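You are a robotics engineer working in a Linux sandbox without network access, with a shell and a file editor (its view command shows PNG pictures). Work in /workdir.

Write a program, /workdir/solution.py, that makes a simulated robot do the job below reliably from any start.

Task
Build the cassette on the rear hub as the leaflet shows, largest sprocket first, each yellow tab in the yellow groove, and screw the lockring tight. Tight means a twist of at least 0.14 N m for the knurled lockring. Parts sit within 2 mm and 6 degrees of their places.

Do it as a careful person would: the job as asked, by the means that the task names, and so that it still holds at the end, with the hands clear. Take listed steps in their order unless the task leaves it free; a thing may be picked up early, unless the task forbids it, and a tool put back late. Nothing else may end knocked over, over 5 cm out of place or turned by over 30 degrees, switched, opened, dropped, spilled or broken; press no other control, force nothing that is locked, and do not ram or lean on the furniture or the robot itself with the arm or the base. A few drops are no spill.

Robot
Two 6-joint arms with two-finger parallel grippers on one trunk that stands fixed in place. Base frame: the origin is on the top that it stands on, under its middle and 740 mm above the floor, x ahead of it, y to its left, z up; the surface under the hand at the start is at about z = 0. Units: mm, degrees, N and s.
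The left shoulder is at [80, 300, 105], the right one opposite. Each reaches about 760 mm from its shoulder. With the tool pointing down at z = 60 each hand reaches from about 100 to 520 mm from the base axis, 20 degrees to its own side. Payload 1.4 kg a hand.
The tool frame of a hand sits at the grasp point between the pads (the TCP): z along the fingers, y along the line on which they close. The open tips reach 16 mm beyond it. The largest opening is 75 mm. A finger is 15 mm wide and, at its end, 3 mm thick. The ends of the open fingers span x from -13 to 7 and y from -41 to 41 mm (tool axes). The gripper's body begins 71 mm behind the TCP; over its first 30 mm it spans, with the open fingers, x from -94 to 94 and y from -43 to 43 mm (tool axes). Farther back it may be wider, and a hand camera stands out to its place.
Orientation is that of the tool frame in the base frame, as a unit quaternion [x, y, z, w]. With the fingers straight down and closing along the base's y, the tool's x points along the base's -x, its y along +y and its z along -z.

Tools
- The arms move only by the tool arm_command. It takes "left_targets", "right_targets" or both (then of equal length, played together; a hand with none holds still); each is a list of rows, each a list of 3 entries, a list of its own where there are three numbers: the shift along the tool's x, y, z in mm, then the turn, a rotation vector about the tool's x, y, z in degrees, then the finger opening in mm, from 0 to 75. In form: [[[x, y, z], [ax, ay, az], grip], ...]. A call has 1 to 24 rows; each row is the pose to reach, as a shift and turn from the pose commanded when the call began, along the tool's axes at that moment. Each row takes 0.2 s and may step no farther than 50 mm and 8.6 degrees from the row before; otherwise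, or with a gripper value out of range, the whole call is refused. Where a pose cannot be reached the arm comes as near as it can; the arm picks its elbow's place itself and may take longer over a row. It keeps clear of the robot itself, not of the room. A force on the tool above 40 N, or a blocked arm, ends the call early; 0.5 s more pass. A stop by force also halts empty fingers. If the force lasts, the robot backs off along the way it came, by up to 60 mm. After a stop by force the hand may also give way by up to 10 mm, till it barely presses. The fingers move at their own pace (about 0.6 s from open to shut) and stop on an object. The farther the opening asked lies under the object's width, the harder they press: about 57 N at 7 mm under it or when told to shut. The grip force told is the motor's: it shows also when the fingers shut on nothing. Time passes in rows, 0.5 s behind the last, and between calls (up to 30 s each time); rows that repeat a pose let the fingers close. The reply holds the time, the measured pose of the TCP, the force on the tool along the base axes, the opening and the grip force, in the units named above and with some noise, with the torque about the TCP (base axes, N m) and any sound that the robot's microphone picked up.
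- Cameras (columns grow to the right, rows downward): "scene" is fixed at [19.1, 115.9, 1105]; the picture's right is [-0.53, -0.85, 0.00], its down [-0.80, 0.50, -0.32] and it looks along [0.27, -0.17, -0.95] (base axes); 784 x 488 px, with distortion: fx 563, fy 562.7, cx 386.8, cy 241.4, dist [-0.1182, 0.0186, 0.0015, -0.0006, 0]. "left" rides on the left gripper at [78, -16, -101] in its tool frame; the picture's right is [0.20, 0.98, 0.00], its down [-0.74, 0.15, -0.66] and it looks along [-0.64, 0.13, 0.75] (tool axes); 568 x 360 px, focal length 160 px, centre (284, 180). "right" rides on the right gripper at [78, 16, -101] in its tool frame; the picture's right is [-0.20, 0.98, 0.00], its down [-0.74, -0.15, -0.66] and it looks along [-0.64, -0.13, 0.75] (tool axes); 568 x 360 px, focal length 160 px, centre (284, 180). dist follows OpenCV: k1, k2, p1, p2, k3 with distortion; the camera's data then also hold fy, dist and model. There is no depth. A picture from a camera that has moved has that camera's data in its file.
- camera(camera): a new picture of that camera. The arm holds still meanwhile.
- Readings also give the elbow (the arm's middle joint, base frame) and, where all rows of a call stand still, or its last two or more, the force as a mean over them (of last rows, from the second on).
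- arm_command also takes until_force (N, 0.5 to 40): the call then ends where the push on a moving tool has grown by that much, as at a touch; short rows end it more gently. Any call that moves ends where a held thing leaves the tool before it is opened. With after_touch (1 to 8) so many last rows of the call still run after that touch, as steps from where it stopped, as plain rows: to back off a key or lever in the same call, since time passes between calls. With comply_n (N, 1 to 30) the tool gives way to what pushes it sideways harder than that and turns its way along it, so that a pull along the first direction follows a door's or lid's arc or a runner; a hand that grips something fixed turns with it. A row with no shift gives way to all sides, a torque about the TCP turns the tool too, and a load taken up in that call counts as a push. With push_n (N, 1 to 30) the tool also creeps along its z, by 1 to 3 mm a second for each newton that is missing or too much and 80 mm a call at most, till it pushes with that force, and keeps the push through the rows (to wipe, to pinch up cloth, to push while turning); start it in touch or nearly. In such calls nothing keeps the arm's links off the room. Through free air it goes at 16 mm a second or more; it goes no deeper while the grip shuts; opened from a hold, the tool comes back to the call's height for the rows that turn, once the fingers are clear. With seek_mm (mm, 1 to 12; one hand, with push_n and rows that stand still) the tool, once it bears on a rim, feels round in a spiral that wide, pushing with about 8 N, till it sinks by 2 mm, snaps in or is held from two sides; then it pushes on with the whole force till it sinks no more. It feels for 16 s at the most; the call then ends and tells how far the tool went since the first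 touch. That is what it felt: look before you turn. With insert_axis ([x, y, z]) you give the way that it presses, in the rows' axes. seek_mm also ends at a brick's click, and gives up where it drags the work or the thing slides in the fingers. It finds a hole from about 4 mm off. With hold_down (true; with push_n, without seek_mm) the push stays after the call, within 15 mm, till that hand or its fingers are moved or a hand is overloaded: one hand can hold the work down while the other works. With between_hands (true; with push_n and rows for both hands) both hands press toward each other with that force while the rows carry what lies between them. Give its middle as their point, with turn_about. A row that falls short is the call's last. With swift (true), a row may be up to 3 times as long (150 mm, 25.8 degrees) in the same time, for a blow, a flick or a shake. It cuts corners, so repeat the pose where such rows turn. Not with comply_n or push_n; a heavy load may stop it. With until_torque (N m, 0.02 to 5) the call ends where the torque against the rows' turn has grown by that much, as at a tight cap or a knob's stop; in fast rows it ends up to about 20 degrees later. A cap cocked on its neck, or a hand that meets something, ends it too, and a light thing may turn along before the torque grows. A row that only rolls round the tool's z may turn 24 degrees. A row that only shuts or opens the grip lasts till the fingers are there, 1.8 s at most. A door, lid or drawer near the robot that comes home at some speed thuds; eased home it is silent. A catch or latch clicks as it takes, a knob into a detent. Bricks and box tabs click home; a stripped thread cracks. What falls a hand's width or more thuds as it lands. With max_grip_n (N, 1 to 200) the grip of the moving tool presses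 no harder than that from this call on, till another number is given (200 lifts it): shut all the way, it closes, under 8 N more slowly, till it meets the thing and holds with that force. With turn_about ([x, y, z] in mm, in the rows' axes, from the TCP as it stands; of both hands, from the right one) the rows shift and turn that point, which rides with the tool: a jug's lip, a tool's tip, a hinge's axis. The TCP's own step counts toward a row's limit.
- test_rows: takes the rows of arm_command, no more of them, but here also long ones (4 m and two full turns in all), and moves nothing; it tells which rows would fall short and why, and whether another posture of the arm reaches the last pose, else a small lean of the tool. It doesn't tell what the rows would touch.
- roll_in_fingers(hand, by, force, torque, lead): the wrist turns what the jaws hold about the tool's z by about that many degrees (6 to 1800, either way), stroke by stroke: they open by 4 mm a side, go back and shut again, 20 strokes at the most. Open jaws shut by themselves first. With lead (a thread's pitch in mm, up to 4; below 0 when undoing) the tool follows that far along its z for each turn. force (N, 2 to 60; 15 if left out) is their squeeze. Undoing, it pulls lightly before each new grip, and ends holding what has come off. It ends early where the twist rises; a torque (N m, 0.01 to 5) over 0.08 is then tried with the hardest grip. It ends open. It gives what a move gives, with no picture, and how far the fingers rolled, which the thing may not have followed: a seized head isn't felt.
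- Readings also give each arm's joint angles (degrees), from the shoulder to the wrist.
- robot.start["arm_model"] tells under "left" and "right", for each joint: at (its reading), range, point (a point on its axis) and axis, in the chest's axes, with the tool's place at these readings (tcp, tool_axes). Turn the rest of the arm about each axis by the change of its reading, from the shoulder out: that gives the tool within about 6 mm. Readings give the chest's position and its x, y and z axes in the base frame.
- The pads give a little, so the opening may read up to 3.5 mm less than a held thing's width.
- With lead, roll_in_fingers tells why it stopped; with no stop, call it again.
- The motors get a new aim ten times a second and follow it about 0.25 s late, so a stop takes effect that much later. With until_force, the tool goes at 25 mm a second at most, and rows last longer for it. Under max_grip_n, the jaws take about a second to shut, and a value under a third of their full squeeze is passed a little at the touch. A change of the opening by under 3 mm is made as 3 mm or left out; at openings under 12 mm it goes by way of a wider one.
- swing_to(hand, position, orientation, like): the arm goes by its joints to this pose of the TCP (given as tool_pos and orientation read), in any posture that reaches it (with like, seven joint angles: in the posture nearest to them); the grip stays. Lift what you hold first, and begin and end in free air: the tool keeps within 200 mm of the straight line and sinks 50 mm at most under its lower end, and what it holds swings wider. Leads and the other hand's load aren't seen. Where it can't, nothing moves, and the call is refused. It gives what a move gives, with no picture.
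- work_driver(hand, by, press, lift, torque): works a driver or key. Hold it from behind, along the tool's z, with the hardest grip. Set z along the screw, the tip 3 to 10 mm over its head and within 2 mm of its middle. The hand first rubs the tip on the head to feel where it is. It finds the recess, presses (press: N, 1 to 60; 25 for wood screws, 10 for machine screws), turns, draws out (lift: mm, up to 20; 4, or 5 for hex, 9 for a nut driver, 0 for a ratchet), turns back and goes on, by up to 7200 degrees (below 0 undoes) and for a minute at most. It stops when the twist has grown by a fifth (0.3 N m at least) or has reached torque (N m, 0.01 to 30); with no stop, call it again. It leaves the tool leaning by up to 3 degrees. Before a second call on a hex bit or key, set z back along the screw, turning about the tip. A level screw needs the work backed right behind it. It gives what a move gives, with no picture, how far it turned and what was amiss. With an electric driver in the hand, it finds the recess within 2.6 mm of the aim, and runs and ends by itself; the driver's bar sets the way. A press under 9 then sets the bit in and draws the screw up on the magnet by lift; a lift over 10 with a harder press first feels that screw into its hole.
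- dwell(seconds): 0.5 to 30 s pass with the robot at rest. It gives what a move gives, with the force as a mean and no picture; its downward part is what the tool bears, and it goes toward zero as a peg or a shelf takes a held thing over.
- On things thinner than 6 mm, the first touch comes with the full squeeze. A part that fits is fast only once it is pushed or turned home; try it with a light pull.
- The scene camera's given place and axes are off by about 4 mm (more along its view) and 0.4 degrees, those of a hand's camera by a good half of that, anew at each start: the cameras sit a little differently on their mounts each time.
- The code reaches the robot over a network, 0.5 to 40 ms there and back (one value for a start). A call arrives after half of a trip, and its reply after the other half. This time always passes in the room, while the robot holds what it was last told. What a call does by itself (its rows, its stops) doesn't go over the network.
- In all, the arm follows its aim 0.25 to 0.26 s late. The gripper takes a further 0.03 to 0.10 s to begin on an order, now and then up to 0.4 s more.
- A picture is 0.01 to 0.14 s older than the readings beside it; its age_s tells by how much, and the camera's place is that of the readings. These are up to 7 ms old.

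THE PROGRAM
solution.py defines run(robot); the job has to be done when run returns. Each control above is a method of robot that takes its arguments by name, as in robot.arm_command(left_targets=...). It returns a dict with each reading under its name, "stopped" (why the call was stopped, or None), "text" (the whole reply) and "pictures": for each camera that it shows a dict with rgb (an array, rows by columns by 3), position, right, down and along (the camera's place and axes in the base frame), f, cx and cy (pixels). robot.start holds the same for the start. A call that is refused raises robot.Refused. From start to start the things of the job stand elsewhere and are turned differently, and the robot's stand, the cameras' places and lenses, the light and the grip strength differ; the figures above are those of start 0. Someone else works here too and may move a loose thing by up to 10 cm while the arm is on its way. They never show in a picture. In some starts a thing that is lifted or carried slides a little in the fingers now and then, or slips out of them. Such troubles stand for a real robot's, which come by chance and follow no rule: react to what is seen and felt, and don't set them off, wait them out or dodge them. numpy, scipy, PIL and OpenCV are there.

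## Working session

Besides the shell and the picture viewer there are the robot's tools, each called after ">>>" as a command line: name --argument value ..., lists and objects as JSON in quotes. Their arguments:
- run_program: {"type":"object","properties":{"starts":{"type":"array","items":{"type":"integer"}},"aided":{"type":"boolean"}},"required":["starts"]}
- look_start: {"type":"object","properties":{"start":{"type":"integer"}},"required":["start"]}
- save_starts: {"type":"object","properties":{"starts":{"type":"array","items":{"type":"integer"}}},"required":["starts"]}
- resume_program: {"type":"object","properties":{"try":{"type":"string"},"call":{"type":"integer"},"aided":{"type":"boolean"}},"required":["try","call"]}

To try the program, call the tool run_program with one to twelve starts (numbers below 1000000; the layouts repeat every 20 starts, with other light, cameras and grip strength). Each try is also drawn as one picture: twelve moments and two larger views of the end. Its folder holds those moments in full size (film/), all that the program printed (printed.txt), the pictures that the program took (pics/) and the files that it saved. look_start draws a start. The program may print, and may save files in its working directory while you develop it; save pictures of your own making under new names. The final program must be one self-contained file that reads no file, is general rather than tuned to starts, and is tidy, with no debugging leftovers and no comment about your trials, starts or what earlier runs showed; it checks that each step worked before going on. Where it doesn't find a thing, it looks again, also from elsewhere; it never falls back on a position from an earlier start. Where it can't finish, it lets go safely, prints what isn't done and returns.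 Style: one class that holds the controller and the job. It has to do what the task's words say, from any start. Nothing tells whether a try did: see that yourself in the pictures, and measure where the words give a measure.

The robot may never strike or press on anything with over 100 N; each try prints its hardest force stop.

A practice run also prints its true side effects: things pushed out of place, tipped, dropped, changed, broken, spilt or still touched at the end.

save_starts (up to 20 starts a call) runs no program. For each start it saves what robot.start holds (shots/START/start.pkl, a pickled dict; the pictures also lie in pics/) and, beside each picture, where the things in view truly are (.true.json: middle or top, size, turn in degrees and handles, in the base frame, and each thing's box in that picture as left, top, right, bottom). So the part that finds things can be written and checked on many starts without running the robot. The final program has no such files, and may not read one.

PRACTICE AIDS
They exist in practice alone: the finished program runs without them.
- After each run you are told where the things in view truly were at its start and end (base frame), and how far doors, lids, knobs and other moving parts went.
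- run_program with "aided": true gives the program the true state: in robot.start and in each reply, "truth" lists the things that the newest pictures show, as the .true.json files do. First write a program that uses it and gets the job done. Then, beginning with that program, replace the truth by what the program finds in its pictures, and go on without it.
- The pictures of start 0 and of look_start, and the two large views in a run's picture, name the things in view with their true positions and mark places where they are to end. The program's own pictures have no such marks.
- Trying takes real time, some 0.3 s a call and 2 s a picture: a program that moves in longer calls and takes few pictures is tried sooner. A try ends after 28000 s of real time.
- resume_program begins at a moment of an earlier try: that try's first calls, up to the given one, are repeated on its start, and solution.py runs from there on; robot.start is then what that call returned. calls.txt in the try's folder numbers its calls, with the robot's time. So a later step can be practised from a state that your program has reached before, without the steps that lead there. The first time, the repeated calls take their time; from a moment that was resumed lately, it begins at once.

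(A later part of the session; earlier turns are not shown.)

```bash
cd /workdir && sed -n 420,720p src/job.py
```

```text
                share = (other.M[2, 3] - eye[2]) / (M[2, 3] - eye[2]) if other.M[2, 3] < 90 else 1
                room = .8 * max(other.radius, thing.radius) if thing.last is None else 10 if other in view.found else 20
                if norm(other.M[:3, 3] - (eye + (M[:3, 3] - eye) * share)) < room:
                    return False
        return True

    def perches(self, part):
        """Poses in which the part can lie askew on top of the splines."""
        return [self.hub.M @ pose(az=a) @ pose(t / 4, z=max(part.seat, part.thick) - t / 12, ay=t) @ pose(az=-a)
                for t in (4, 14, 24, 34) for a in range(0, 360, 45)]

    def spot_on_hub(self, view, part, least):
        """Search for the part on the splines: in its place, where it joins the stack, or stuck above it.
        A spacer that still shows has no sprocket on it."""
        def fit_at(thing):
            return search(view, inv(view.pose) @ thing.M, self.in_sight(view, thing), spread(.4, .4, 2, 1, 1, 1.5))

        bare = any(top.kind == 'spacer' and fit_at(top).score > .3 for top in self.stack[-1:])
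        self.put_on_seat(part)
        fit = fit_at(part)
        self.note('released', part, fit, bare)
        if fit.score < .65 and not bare:
            guesses = [self.hub.M @ pose(z=z) for z in np.arange(part.seat + 5, part.thick, 5)] + self.perches(part)
            other = best_of(identify(view, part, M, 2.5) for M in guesses)
            self.note('other', other.score, six(inv(self.hub.M) @ view.pose @ other.M))
            fit = other if other.score > max(fit.score, .5) else fit
        off, seen = gap(view.pose @ fit.M, part.M), fit.score > least and not bare
        if seen and norm(off[:2]) < 1.2 and off[2] < 1.8 and norm(off[3:5]) < 4:
            self.stack.append(part)
        elif seen and self.is_stuck(part, view.pose @ fit.M):
            self.put(part, view.pose @ fit.M, 1, 1, 1, 2, 2, 2, like=self.hub)
        else:
            part.M = None

    def is_stuck(self, part, M):
        """Whether a part at M has gone onto the splines."""
        x, y, z = apply(inv(self.hub.M), M[:3, 3])
        return np.hypot(x, y) < 3 and z < part.thick - 2 and tilt_of(M) < 12

    def spot_askew(self, views, part):
        """Search for the part on top of the splines, or hanging from their edge. The views have to agree on it."""
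        def fit_at(view, M):
            guess = inv(view.pose) @ M
            turn = part.kind == 'sprocket' and tab_angle(view, guess) or 0
            fit = search(view, guess @ pose(az=turn), part.edges, spread(2, 2, 2.5, 4, 4, 4))
            eye = inv(fit.M)[:3, 3]
            return Bag(M=view.pose @ fit.M, score=fit.score if abs(eye[2]) > .17 * norm(eye) else 0)

        hanging = [self.hub.M @ pose(az=a) @ pose(15, ay=t) @ pose(16, z=1, az=-a)
                   for t in (32, 44, 56, 68) for a in range(0, 360, 20)]
        votes = []
        for view in views:
            for fit in sorted((fit_at(view, M) for M in self.perches(part) + hanging), key=lambda fit: -fit.score)[:5]:
                fits = sorted((fit_at(other, fit.M) for other in views), key=lambda fit: -fit.score)
                votes.append((np.average([fit.score for fit in fits], weights=(1, 2, 1)), fits[0].M))
        merit, M = max(votes, key=lambda vote: vote[0])
        self.note('askew', part, merit, M)
        if merit > .45:
            self.put(part, M, 1.5, 1.5, 1.5, 3, 3, 3, like=self.hub)

    def peer(self, x, y, height, turn=0, other=False):
        """Look at a place with the hand on that side, or with the other one."""
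        arm, idle = self.arms[::1 if (y > 0) != other else -1]
        goal = pose(x, y, az=turn) @ pose(-x, -y) @ self.post(arm, x, y, height)
        self.park(idle)
        self.jaws(arm, 75)
        self.travel(arm, goal if self.clearance(goal) > 25 else raised(goal, CRUISE))
        return arm, self.look(arm)

    def survey(self, wanted, places, height):
        """Look from one place after another until all these things are found."""
        for x, y in places:
            if any(thing.M is None for thing in wanted):
                self.spot(*self.peer(x, y, height), [self.hub] if self.hub.M is None else wanted + self.parts)

    def scan(self, parts):
        """Look all over the board for these parts."""
        steps = *product((-100, 10), (-260, -130, 130, 260)), *product((50, -50), (-320, -200, 200, 320))
        self.survey(parts, self.hub.M[:2, 3] + steps, 80)

    def find_hub(self):
        """Look for the hub from above, wherever the hands reach, and then for the parts around it."""
        self.survey([self.hub], product((300, 230, 370), (-130, 130, 0, -280, 280)), CRUISE)
        if self.hub.M is None:
            raise Trouble('the hub was not found')
        for part in self.stack:
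            self.put_on_seat(part)
        if not self.stack:
            self.scan(self.parts)

    def find(self, part):
        """Look for the part where it was last seen, and then all over the board."""
        if part.last is not None:
            axle, last, views = self.hub.M[:2, 3], part.last[:2, 3], []
            for turn, other in (-60, False), (60, False), (0, True):
                if part.M is None and norm(last - axle) < 60:
                    views.append(self.peer(*axle, CRUISE + 15, turn, other)[1])
                    self.spot_on_hub(views[-1], part, .5)
            if part.M is None and views:
                self.spot_askew(views, part)
            self.survey([part], last + ((-40, 0), (-20, 70), (-20, -70), (-110, 0)), 80)
        self.scan([part])
        if part.M is None:
            raise Trouble('it was not found')

    # Picking up.

    def grips(self, part):
        """The ways to take the part, with their costs. A part that is too wide for the jaws is taken between a tooth
        of its bore and its rim, with the fingertips hardly showing below it. A grip is "direct" if it can thread the
        part onto the hub, tipped by "tilt" towards the side "turn" from the groove."""
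        wide, keyed = part.radius > 36, part.kind == 'sprocket'
        width, tilt = (part.radius - 16, 20) if wide else (2 * part.radius, 14 if part.thick < 4 else 10 * keyed)
        turns = range(-140, 181, 40) if wide else range(-170, 181, 10) if keyed else range(-90, 91, 10)
        part_yaw, hub_yaw = yaw_of(part.M), yaw_of(self.hub.M)

        def grip(yaw, side, lean, depth):
            h, slope = depth - part.thick / 2, np.tan(np.radians(lean))
            x = (min(h / slope, 11.5) - h * slope) / 2
            return pose(az=yaw) @ hand(lean, x, side * (part.radius + 16) / 2, -depth)

        for arm, turn, side, lean in product(self.arms, turns, (1, -1) if wide else (0,), (10, *range(14, 43, 2))):
            to_part, to_hub = (bearing(arm.points[0] - thing.M[:3, 3]) for thing in (part, self.hub))
            to_hub = wrap(to_hub - hub_yaw)
            if keyed:
                yaw = at_hub = turn + 90 * side
                dip = min((-100, -62, -20, 20, 62, 100), key=lambda a: abs(a - turn))
            else:
                yaw, at_hub, dip = turn - part_yaw + (hub_yaw if part.kind == 'spacer' else to_part), to_hub, to_hub
            full = part.thick + (1.3 + lean / 50 if wide else 2.5 if part.thick < 4 else .3 if keyed else -.5)
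            tips = apply(part.M @ grip(yaw, side, lean, full) @ TIP, [(0, -width / 2, 0), (0, width / 2, 0)])
            along = abs(wrap(yaw + part_yaw - hub_yaw, 180))
            floor = part.rest - part.thick if part.kind == 'spacer' and along > 45 else BOARD
            depth = full - np.clip(floor - tips[:, 2].min(), 0, full - part.thick + .3)
            askew = abs(wrap(yaw + part_yaw - to_part)) + abs(wrap(at_hub - to_hub))
            cost = abs(lean - 14) + .05 * askew + .02 * norm(arm.points[0] - part.M[:3, 3])
            cost += 3 * part.tried.count((arm, turn, side))
            cost += 10 * (full - depth) + keyed * min(((turn - dip) / 15) ** 2 + (dip / 45) ** 2, 6)
            cost += (keyed and not wide) * max(0, along - 20) / 4  # the fingers may shut on the rails of its rest
            direct = depth > 2 + .9 * wide and abs(turn) <= (60 if keyed and not wide else 100)
            yield Bag(arm=arm, part=part, wide=wide, width=width, tilt=tilt, turn=dip, below=depth - part.thick,
                      grip=grip(yaw, side, lean, depth), frame=pose(az=yaw - at_hub + dip),
                      direct=direct, cost=cost, way=(arm, turn, side))

    def plan(self, part):
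        """The cheapest grip that has room and can put the part on the hub, or else back on its rest."""
        plans = sorted(self.grips(part), key=lambda plan: plan.cost)
        for direct, plan in product((True, False), plans):
            arm, tool = plan.arm, part.M @ plan.grip
            if plan.direct >= direct and self.has_room(plan) and self.reaches(arm, tool, elbow=8):
                goals = [self.top(plan) @ pose(z=z, ay=tilt) @ inv(plan.frame) @ plan.grip
                         for z, tilt in ((0, 8 * plan.wide), (12, plan.tilt))]
                serves = self.reaches(arm, *goals) if direct else self.resting(arm, part, plan.grip) is not None
                if serves and self.allowed(arm, tool):
                    plan.direct = direct
                    part.tried.append(plan.way)
                    return plan
        self.lose(part)
        raise Trouble('no grip reaches it')

    def resting(self, arm, part, grip):
        """The part's pose on its rest, turned no more than this arm and grip need; None if out of reach."""
        for turn in sorted(range(-160, 181, 20), key=abs):
            place = part.home @ pose(az=turn)
            if self.reaches(arm, place @ grip) and self.clearance(place @ grip) > 5:
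                return place
        return None

    def reaches(self, arm, *goals, elbow=0, offset=0):
        return all(solve(arm, goal, arm.rest, MARGIN + np.eye(6)[2] * elbow, offset)[1] < .5 for goal in goals)

    def allowed(self, arm, goal):
        """Whether the robot lets the hand come this near to its own body."""
        inwards = (arm.points[0] - goal[:3, 3]) * [1, 1, 0]
        nearer = pose(*8 * inwards / norm(inwards) - [0, 0, 5]) @ goal
        way = raised(self.tool(arm), CRUISE), raised(goal, CRUISE), nearer
        aims = [solve(arm, M, arm.rest, offset=arm.offset)[0] for M in way]
        return 'row 3' not in self.robot.test_rows(**targets(arm, aims, 60))['text']

    def has_room(self, plan):
        """Whether the hand and its open fingers fit there."""
        arm, tool, high = plan.arm, plan.part.M @ plan.grip, self.on_hub(plan.part)
        if self.clearance(tool) < 5 and not high or norm((tool @ arm.mount)[:2, 3] - arm.points[0, :2]) < 105:
            return False
        solids = [(other.M, other.radius + 2, 1) for other in self.parts
                  if other is not plan.part and other.M is not None and (high or other not in self.stack)]
        points = [(x, side * (plan.width / 2 + SLACK + y), z) for side in (-1, 1)
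                  for z, back, thick in ((15, -5.6, 2.5), (5, -12, 3.6))
                  for x in np.linspace(back, 7, 5) for y in (0, thick)]
        for M, radius, top in solids + [(self.hub.M, 9, 8.5), (self.hub.M, 17.6, 0)]:
            x, y, z = apply(inv(M) @ tool, points).T
            if ((np.hypot(x, y) < radius) & (z < top)).any():
                return False
        return True

    def below(self, plan, hold):
        """How far the fingertips stand out under the part; of a wide part, the one in its bore."""
        tips = apply(inv(hold), [finger_corners(plan.width, side)[0] for side in (-1, 1)])
        return -plan.part.thick - (tips[norm(tips[:, :2], axis=1).argmin(), 2] if plan.wide else tips[:, 2].mean())

    def watch(self, arm, part):
        """Look at a part that should be in plain sight, and tell its pose in the tool."""
        if not any(part in self.look(arm, part).found for _ in range(2)):
            self.lose(part)
            raise Trouble('it was not where it had been seen')
        return inv(self.tool(arm)) @ part.M

    def pick(self, plan):
        """Go down on the part by sight, grip it till the opening and a picture show a good hold, and lift it."""
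        arm, part, within = plan.arm, plan.part, .5 if plan.wide else 1
        self.park(self.arms[arm is self.arms[0]])
        arm.grip = opening = min(75, plan.width + 2 * SLACK)
        self.approach(arm, part.M @ pose(z=30 if self.on_hub(part) else 50) @ plan.grip)
        for _ in range(3):
            for height, step in (10, 20), (0, 4):
                self.watch(arm, part)
                self.go(arm, part.M @ pose(z=height) @ plan.grip, step=step)
            self.watch(arm, part)
            self.settle(arm, part.M, inv(plan.grip), (1.6, 1.6, .1 + .4 * within, 1, 1, 2.5))
            part.home = part.M if part.last is None else part.home
            self.jaws(arm, plan.width - 10)
            self.loosen(part, 1.5, 1.5, .25, .7, .7, 2)
            aslant = tilt_of(part.M) > 2
            if aslant:
                self.loosen(part, 0, 0, 1, 2, 2, 0)
            hold = self.watch(arm, part)
            below = self.below(plan, hold)
            self.note('gripped', part, plan, below)
            exact = abs(below - plan.below) < within
            enough = exact or aslant and below > .6 - part.thick and self.resting(arm, part, plan.grip) is not None
            if enough and abs(arm.width - plan.width + 1) < 3.5:
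                arm.held, arm.hold, arm.held_width = part, hold, arm.width
                part.M, plan.direct = None, plan.direct and exact
                self.go(arm, pose(z=15) @ self.tool(arm), step=5)
                return
            self.jaws(arm, opening)
            self.loosen(part, 1, 1, .25, .3, .3, 1)
        raise Trouble('the grip was not good')

    def lay(self, arm):
        """Put the held part back on its rest."""
        part = arm.held
        place = self.resting(arm, part, inv(arm.hold))
        place = part.home if place is None else place
        self.travel(arm, pose(z=30) @ place @ inv(arm.hold))
        self.look(arm)
        self.go(arm, pose(z=.5) @ place @ inv(arm.hold), step=4)
        self.jaws(arm, arm.width + 13)
        part.last = place

    def withdraw(self, arm):
        """Put back what the hand holds, open it and lift it."""
        if arm.held:
            self.lay(arm)
        elif arm.grip < arm.width - 2:
            self.jaws(arm, arm.width + 9)
        tool = self.tool(arm)
        goal = raised(tool, CRUISE if self.clearance(tool) < 10 else 60)
        if goal[2, 3] > tool[2, 3] + 10:
            self.go(arm, goal, step=10)

    # Taking a wide part off the top of the hub, where its bore has no room for a finger.

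    def face_grip(self, part, a, flip, slope=0):
        """The tool, in the part's frame, holding the rim by its faces; a slope tips the part up about its far edge."""
        hinge = pose(az=a) @ pose(-part.radius, ay=-slope)
        return hinge @ pose(2 * part.radius + 3, z=-part.thick / 2, ay=-90) @ pose(az=90 * flip)

    def plan_salvage(self, part):
        """The steepest face grip in reach, and the nearest way to slide the part onto its rest or a larger one's."""
        def serves(arm, tool, lift):
            goals = tool @ pose(z=-30), tool, pose(z=lift) @ tool
            return self.reaches(arm, *goals, offset=arm.offset) and self.allowed(arm, goals[0])

        def take_cost(take):
            tool = part.M @ take[2]
            return tool[2, 2] - norm((tool - self.hub.M)[:2, 3]) / 100 + .3 * part.tried.count(take[:2])

        def put_cost(plan):
            return 4 * plan.slope + norm(gap(plan.put, part.M @ plan.grip)[3:]) + 30 * (plan.home is not part.home)

        homes, seen = [other.home for other in [part, *self.stack[::-1]] if other.kind == 'sprocket'][:2], []
        takes = [(arm, flip, self.face_grip(part, a, flip))
                 for arm, flip, a in product(self.arms, (1, -1), range(0, 360, 15))]
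        for arm, flip, grip in sorted(takes, key=take_cost):
            if (arm, flip) not in seen and (part.M @ grip)[2, 2] < .1 and serves(arm, part.M @ grip, 90):
                seen.append((arm, flip))
                ways = [Bag(arm=arm, grip=grip, home=home, slope=slope, put=home @ self.face_grip(part, a, flip, slope))
                        for home, slope, a in product(homes, (25, 35, 45), range(0, 360, 20))]
                for plan in sorted(ways, key=put_cost):
                    if self.clearance(plan.put) > 10 and serves(arm, plan.put, 170):
                        part.tried.append((arm, flip))
                        return plan
        self.lose(part)
        raise Trouble('no grip reaches it')

    def salvage(self, part):
        """Pinch the part's rim, lift it off the axle, lay it on a rest and look for it there."""
        plan = self.plan_salvage(part)
        self.note('salvage', part, plan)
        arm = plan.arm
```

```bash
cd /workdir && sed -n 720,1019p src/job.py
```

```text
        arm = plan.arm
        for each in self.arms:
            self.park(each)
        arm.grip, start = 16, self.tool(arm)
        for share in (.6, 1):
            self.approach(arm, between(start, pose(z=55) @ part.M @ plan.grip @ pose(z=-30), share))
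            self.look(arm, self.hub)
        self.go(arm, part.M @ plan.grip @ pose(z=-22), step=10)
        self.look(arm, self.hub)
        self.settle(arm, part.M @ plan.grip @ pose(z=-20), np.eye(4), (2, 1.2, 2, 3, 3, 3))
        self.go(arm, part.M @ plan.grip, step=5)
        self.look(arm, self.hub)
        self.jaws(arm, 0)
        self.lose(part)
        rim, clear = apply(inv(plan.grip), circle(part.radius, 24)[:, :3]), self.hub.M[2, 3] + 25
        lifted, above = (pose(z=clear - apply(M, rim)[:, 2].min()) @ M for M in (self.tool(arm), plan.put))
        if self.go(arm, lifted, step=8):
            self.look(arm, self.hub)
            if self.go(arm, above, pose(z=40) @ plan.put, step=20):
                self.look(arm)
                self.go(arm, plan.put, step=6)
                part.last = part.home = plan.home
        self.jaws(arm, 2 * (2 * part.radius - 12) * np.tan(np.radians(plan.slope)) - 16)
        back = self.tool(arm) @ pose(z=-30)
        self.go(arm, back, raised(back, CRUISE + 30), step=15)
        self.look(arm)
        self.park(arm)
        self.survey([part], plan.home[:2, 3] + ((-40, 0), (-70, 0)), 80)
        if part.M is None:
            part.last = self.hub.M

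    # Threading a part onto the splines.

    def top(self, plan):
        """The frame on top of the splines whose x points to the side that the part is tipped to."""
        return self.hub.M @ pose(az=plan.turn)

    def underside(self, plan):
        """The middle of the held part's underside, in the tool."""
        return plan.arm.hold @ plan.frame @ pose(z=-plan.part.thick)

    def over(self, plan, out, across, z, tilt, yaw=0, roll=0):
        """The tool's pose that puts the held part there."""
        return self.top(plan) @ pose(out, across, z, roll, tilt) @ pose(az=yaw) @ inv(self.underside(plan))

    def where(self, plan):
        """The held part's out, across, z, roll, tilt and yaw."""
        return six(inv(self.top(plan)) @ self.tool(plan.arm) @ self.underside(plan))

    def press(self, plan, keys):
        """Lead the held part through these keys. Each holds a place as "over" takes it, and then the forces with
        which the part bears inwards and down."""
        arm, q, path = plan.arm, plan.arm.q, []
        for *place, inwards, down in keys:
            q = solve(arm, self.over(plan, *place), q, offset=arm.offset)[0]
            lever = np.degrees(forward(arm, q + arm.offset, self.underside(plan))[1][:3]) / 1000
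            path.append(q - self.top(plan)[:3, :3] @ [inwards, 0, down] @ lever / STIFFNESS)
        self.play(arm, path, free=False)

    def land(self, plan, out, across):
        """Lower the tipped part here by the shoulder alone, till the low side of its bore is beside the splines."""
        arm, low = plan.arm, plan.tilt / 8 * plan.wide
        q = solve(arm, self.over(plan, out, across, plan.tilt / 5, plan.tilt), arm.q, offset=arm.offset)[0] + arm.offset
        lift = np.eye(6)[1] / forward(arm, q, self.underside(plan))[1][2, 1]
        start = forward(arm, q + 4 * lift, self.underside(plan))[0]
        self.go(arm, start @ inv(self.underside(plan)), step=4)
        self.look(arm, self.hub)
        self.settle(arm, start, self.underside(plan), (1, .8, 2, 2, 2, 1))
        for extra in (0, 1.5, 3):
            z = self.where(plan)[2]
            if z > low + 1.8:
                self.play(arm, [arm.q - lift * (z - low + extra) * n / 4 for n in range(1, 5)], free=False)

    def mesh(self, plan, side, z):
        """Sweep the hooked sprocket sideways till its teeth mesh, level it as far as the fingers allow, and rock it
        if it is not centred then. Tells the height and the tilt that it is left at."""
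        arm, tilt, k = plan.arm, plan.tilt, plan.tilt / 20
        sweep = zip(np.linspace(2, -2.5, 8), (1.5, 1.5, -1.5, -1.5) * 2)
        self.press(plan, [(1.5 * k, across * side, .85 * z, tilt, yaw, 3, 1.7) for across, yaw in sweep])
        sweep = (-1.3, 1.5), (0, 1.5), (1.5, -1.5), (.7, -1), (0, 0)
        self.press(plan, [(k, across * side, .6 * z, tilt, yaw, 3, 1.7) for across, yaw in sweep])
        below = self.below(plan, arm.hold)
        z, end = (below - .7, np.clip(4.4 + 1.8 * below, 5.5, 7.5)) if plan.wide else (0, tilt / 2)
        self.press(plan, np.linspace((k, 0, k, tilt, 0, 2.5, 1.7), (0, 0, z, end, 0, 2.5, 1.7), 6))
        for roll in (4, -6, 0):
            self.look(arm, self.hub)
            self.note('level', self.where(plan)[:5])
            out, across, _, askew, *_ = self.where(plan)
            doubtful = plan.wide and roll > 0 and out > -2.5 and (out < -.6 or abs(across) > .7 or abs(askew) > 1.5)
            if out < .4 and not doubtful or not roll:
                break
            rolls = roll * side * np.array([.5, 1, 1, .5, 0, -.5, -1, -1, -.5, 0, .15, 0])
            self.press(plan, [(0, 0, z + abs(r) / 4, end, 0, r, 2.5, 1.7) for r in rolls])
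        return z, end

    def hook(self, plan, side):
        """Pull the tipped part's bore against the splines and level it over them. Tells whether it stays centred."""
        tilt, k = plan.tilt, plan.tilt / 20
        out, across = (3.5, 2.5 * side) if plan.wide else (4.5, 0)
        self.land(plan, out, across)
        z = 3.5 * k if plan.wide else .3 if plan.part.kind == 'sprocket' else -1
        landed = *self.where(plan)[:2], z, tilt, 0, 0, 1
        self.press(plan, np.linspace(landed, (2 * k, across, z, tilt, 0, 3, 1.7), 4))
        if plan.part.kind == 'sprocket':
            k, (z, tilt) = 0, self.mesh(plan, side, z)
        if not plan.wide:
            keys = np.linspace((k, 0, z, tilt, 0, 2.5, 1.7), (0, 0, -2.5, 0, 0, 1.5, 1.7), 6)
            self.press(plan, [*keys, (0, 0, -3.5, 0, 0, 0, 1.7), (0, 0, -4, 0, 0, 0, 1.7)])
            self.look(plan.arm, self.hub)
        out, across, z, roll, tilt, _ = self.where(plan)
        self.note('hooked', self.where(plan), 'p%.1f' % self.below(plan, plan.arm.hold))
        if plan.wide:
            return -1 < out < .4 and abs(across) < 1.3 and z < 2.2 and abs(roll) < 3.5 and tilt < 9
        return z < -1.3 and np.hypot(out, across) < 2

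    def unhook(self, plan):
        out, across, z, _, tilt, _ = self.where(plan)
        keys = (out, across, z, tilt), (out, across, 5, tilt), (2, across, 8, plan.tilt)
        self.follow(plan.arm, chain([self.over(plan, *key) for key in keys], 3, 2), free=False)

    def bring(self, plan):
        """Carry the held part over the hub and look at both."""
        arm = plan.arm
        self.approach(arm, self.over(plan, 0, 0, 32, 0))
        self.go(arm, self.over(plan, 0, 0, 28, plan.tilt))
        if not any({self.hub, *self.stack} & {*self.look(arm, self.hub).found} for _ in range(2)):
            self.lose(self.hub, *self.stack)
            raise Trouble('the hub was not where it had been seen')
        if plan.wide and not .6 < self.below(plan, arm.hold) < 3.2:
            raise Trouble('it has slid in the fingers')
        self.go(arm, self.over(plan, plan.tilt / 20, 0, 14, plan.tilt), step=10)

    def mount(self, plan):
        """Thread the held sprocket or spacer onto the splines, and lead it down as far as the fingers can follow."""
        arm, part = plan.arm, plan.part
        self.bring(plan)
        for side in (1, -1, 1, -1):
            if self.hook(plan, side):
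                break
            self.unhook(plan)
        else:
            raise Trouble('it did not go onto the splines')
        floor = part.seat - part.thick + self.below(plan, arm.hold)
        _, across, z, *_ = self.where(plan)
        if not plan.wide and floor < z - 3:
            self.go(arm, self.over(plan, 0, across, floor + 1, 0), step=4, free=False)
        self.release(arm, 22)

    def release(self, arm, height):
        """Let the held part go on the hub, and see where it has got to."""
        part = arm.held
        self.jaws(arm, arm.width + 9)
        self.go(arm, raised(self.tool(arm), self.hub.M[2, 3] + height), step=8)
        part.last = self.hub.M
        self.spot_on_hub(self.look(arm, self.hub), part, .4)

    def tamp(self, part):
        """Push a part that is stuck on the splines down to its place with both fingertips."""
        arm, idle = self.arms_by_hub()

        def goal(z, lean):
            return self.post(arm, *self.hub.M[:3, 3] + [0, 0, z], lean)

        lean = next((lean for lean in range(14, 40, 2) if self.reaches(arm, goal(15, lean))), 40)
        self.lose(part)
        self.park(idle)
        arm.grip = 38
        self.approach(arm, goal(15, lean))
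        self.look(arm, self.hub)
        self.settle(arm, goal(5, lean), np.eye(4), (1, 1, 2, 2, 2, 4))
        self.go(arm, goal(part.seat - 3, lean), step=4, until_force=15)
        self.go(arm, goal(22, lean), step=8)
        self.spot_on_hub(self.look(arm, self.hub), part, .4)

    # Screwing the lockring.

    def set_on(self, plan):
        """Set the lockring flat on its thread."""
        arm = plan.arm
        self.bring(plan)
        self.look(arm, self.hub)
        self.settle(arm, self.top(plan) @ pose(z=12), self.underside(plan), (.5, .5, 2, 1, 1, 5))
        self.press(plan, np.linspace((0, 0, 11, 0, 0, 0, 0), (0, 0, 7, 0, 0, 0, 1), 5))
        self.release(arm, 0)

    def stroke(self, arm, ring):
        """The tool's poses, from the lockring's top, along the widest clockwise stroke that the arm can make."""
        middle, heights = bearing(apply(inv(self.hub.M), arm.points[0])), (ring.seat, THREAD_END)
        for swing, lean in product((42, 36, 30, 24, 18), range(14, 37, 2)):
            poses = [pose(az=middle + a) @ hand(lean, 3, 0, -5.5) for a in np.arange(swing, -swing - 1, -6)]
            if self.reaches(arm, *(self.hub.M @ pose(z=z) @ M for M in (poses[0], poses[-1]) for z in heights)):
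                return poses
        raise Trouble('the arm cannot turn it')

    def screw(self, ring):
        """Turn the lockring stroke by stroke, watching it sink, till it bears on the cassette, and tighten it."""
        arm, idle = self.arms_by_hub()
        poses, opening = self.stroke(arm, ring), 2 * ring.radius + 12
        swing, whole = 6 * (len(poses) - 1), True
        self.note('strokes', swing, round(180 - tilt_of(poses[0])))
        self.park(idle)
        arm.grip = opening
        self.approach(arm, self.hub.M @ pose(z=ring.seat + 15) @ poses[0])
        for turned in range(0, 12 * 360, swing):
            seen = any(ring in self.look(arm, ring).found for _ in range(2))
            if not seen or turned > 900 and ring.seat > THREAD_START - .8:
                self.lose(self.stack.pop())
                raise Trouble('it is not on its thread')
            ring.seat = max(THREAD_END, ring.M[2, 3] - self.hub.M[2, 3])
            path = [self.hub.M @ pose(z=ring.seat) @ M for M in poses]
            if (abs(gap(path[0], self.tool(arm))[:3]) > (2.5, 2.5, 1)).any():
                self.settle(arm, path[0], np.eye(4), (2, 2, .8, 2, 2, 4))
            twist = self.twist(arm) if ring.seat < THREAD_END + (1 if whole else 2) else 0
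            self.note('stroke', ring, turned, twist)
            if twist > TIGHT:
                self.jaws(arm, opening)
                return
            self.jaws(arm, 0, 20)
            whole = self.follow(arm, path[1:], until_torque=.15)
            self.jaws(arm, opening)
            self.follow(arm, path[-2::-1] if whole else chain([self.tool(arm), path[0]], 5, 6))
            ring.M = pose(z=-swing / 400 * whole) @ ring.M
            self.loosen(ring, 0, 0, .2, 0, 0, 0)
        raise Trouble('it did not get tight')

    def twist(self, arm):
        """Grip the lockring hard and wind up the wrist; tells the twist that the lockring withstands."""
        self.jaws(arm, 0)
        clockwise = -np.sign(forward(arm, arm.q)[1][5, 5])
        for _ in range(6):
            aim = np.r_[arm.aim[:5], arm.motors[5] + 3.4 * clockwise]
            self.command(arm, [(arm.aim + aim) / 2, aim, aim])
            twist = (arm.aim[5] - arm.motors[5]) * clockwise * STIFFNESS[5]
            if not .6 * TIGHT < twist < TIGHT:
                break
        self.command(arm, [arm.motors])
        return twist

    # The order of the work.

    def advance(self, part):
        """Do the next thing that brings the part nearer to its place; tells whether it is finished."""
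        for arm in self.arms:
            self.withdraw(arm)
        if self.hub.M is None:
            self.find_hub()
        if part.M is None:
            self.find(part)
        if part not in self.stack:
            if self.on_hub(part) and self.is_stuck(part, part.M):
                self.tamp(part)
            elif self.on_hub(part) and part.radius > 36:
                self.salvage(part)
            else:
                plan = self.plan(part)
                self.note('plan', part, plan)
                self.pick(plan)
                if plan.direct:
                    (self.set_on if part.kind == 'lockring' else self.mount)(plan)
        if part.kind == 'lockring' and part in self.stack:
            self.screw(part)
        return part in self.stack

    def stand_back(self, arm):
        self.withdraw(arm)
        self.park(arm)
        return True

    def attempt(self, step, item):
        """Do a step with a part or an arm; tells whether that worked."""
        try:
            return step(item)
        except (Trouble, self.robot.Refused, ValueError) as trouble:
            print(f'{self.clock:.0f} s: trouble with the {item.name}: {trouble}.')
            return False

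    def install(self, part):
        """Keep on with the part till it is finished, or till there is no more hope; tells which."""
        floor = self.stack[-1].seat if self.stack else SHOULDER
        part.seat = THREAD_START if part.kind == 'lockring' else floor + part.thick
        deadline = self.clock + PATIENCE
        return any(self.clock < deadline and self.attempt(self.advance, part) for _ in range(14))

    def build(self):
        """Install the parts in their order, taking the spacers from left to right, and take the hands away."""
        for part in self.parts[len(self.stack):]:
            if part.kind == 'spacer':
                spacers = [other for other in self.parts if other.kind == 'spacer' and other not in self.stack]
                part = max(spacers, key=lambda other: -np.inf if other.M is None else other.M[1, 3])
            if not self.install(part):
                print(f'Not done: the {part.name} and all that comes after it. The lockring is not tight.')
                break
            print(f'{self.clock:.0f} s: the {part.name} is in its place.')
        else:
            print('The cassette is built and the lockring is tight.')
        for arm in self.arms:
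            any(self.attempt(self.stand_back, arm) for _ in range(3))

    def note(self, *what):
        pass
```

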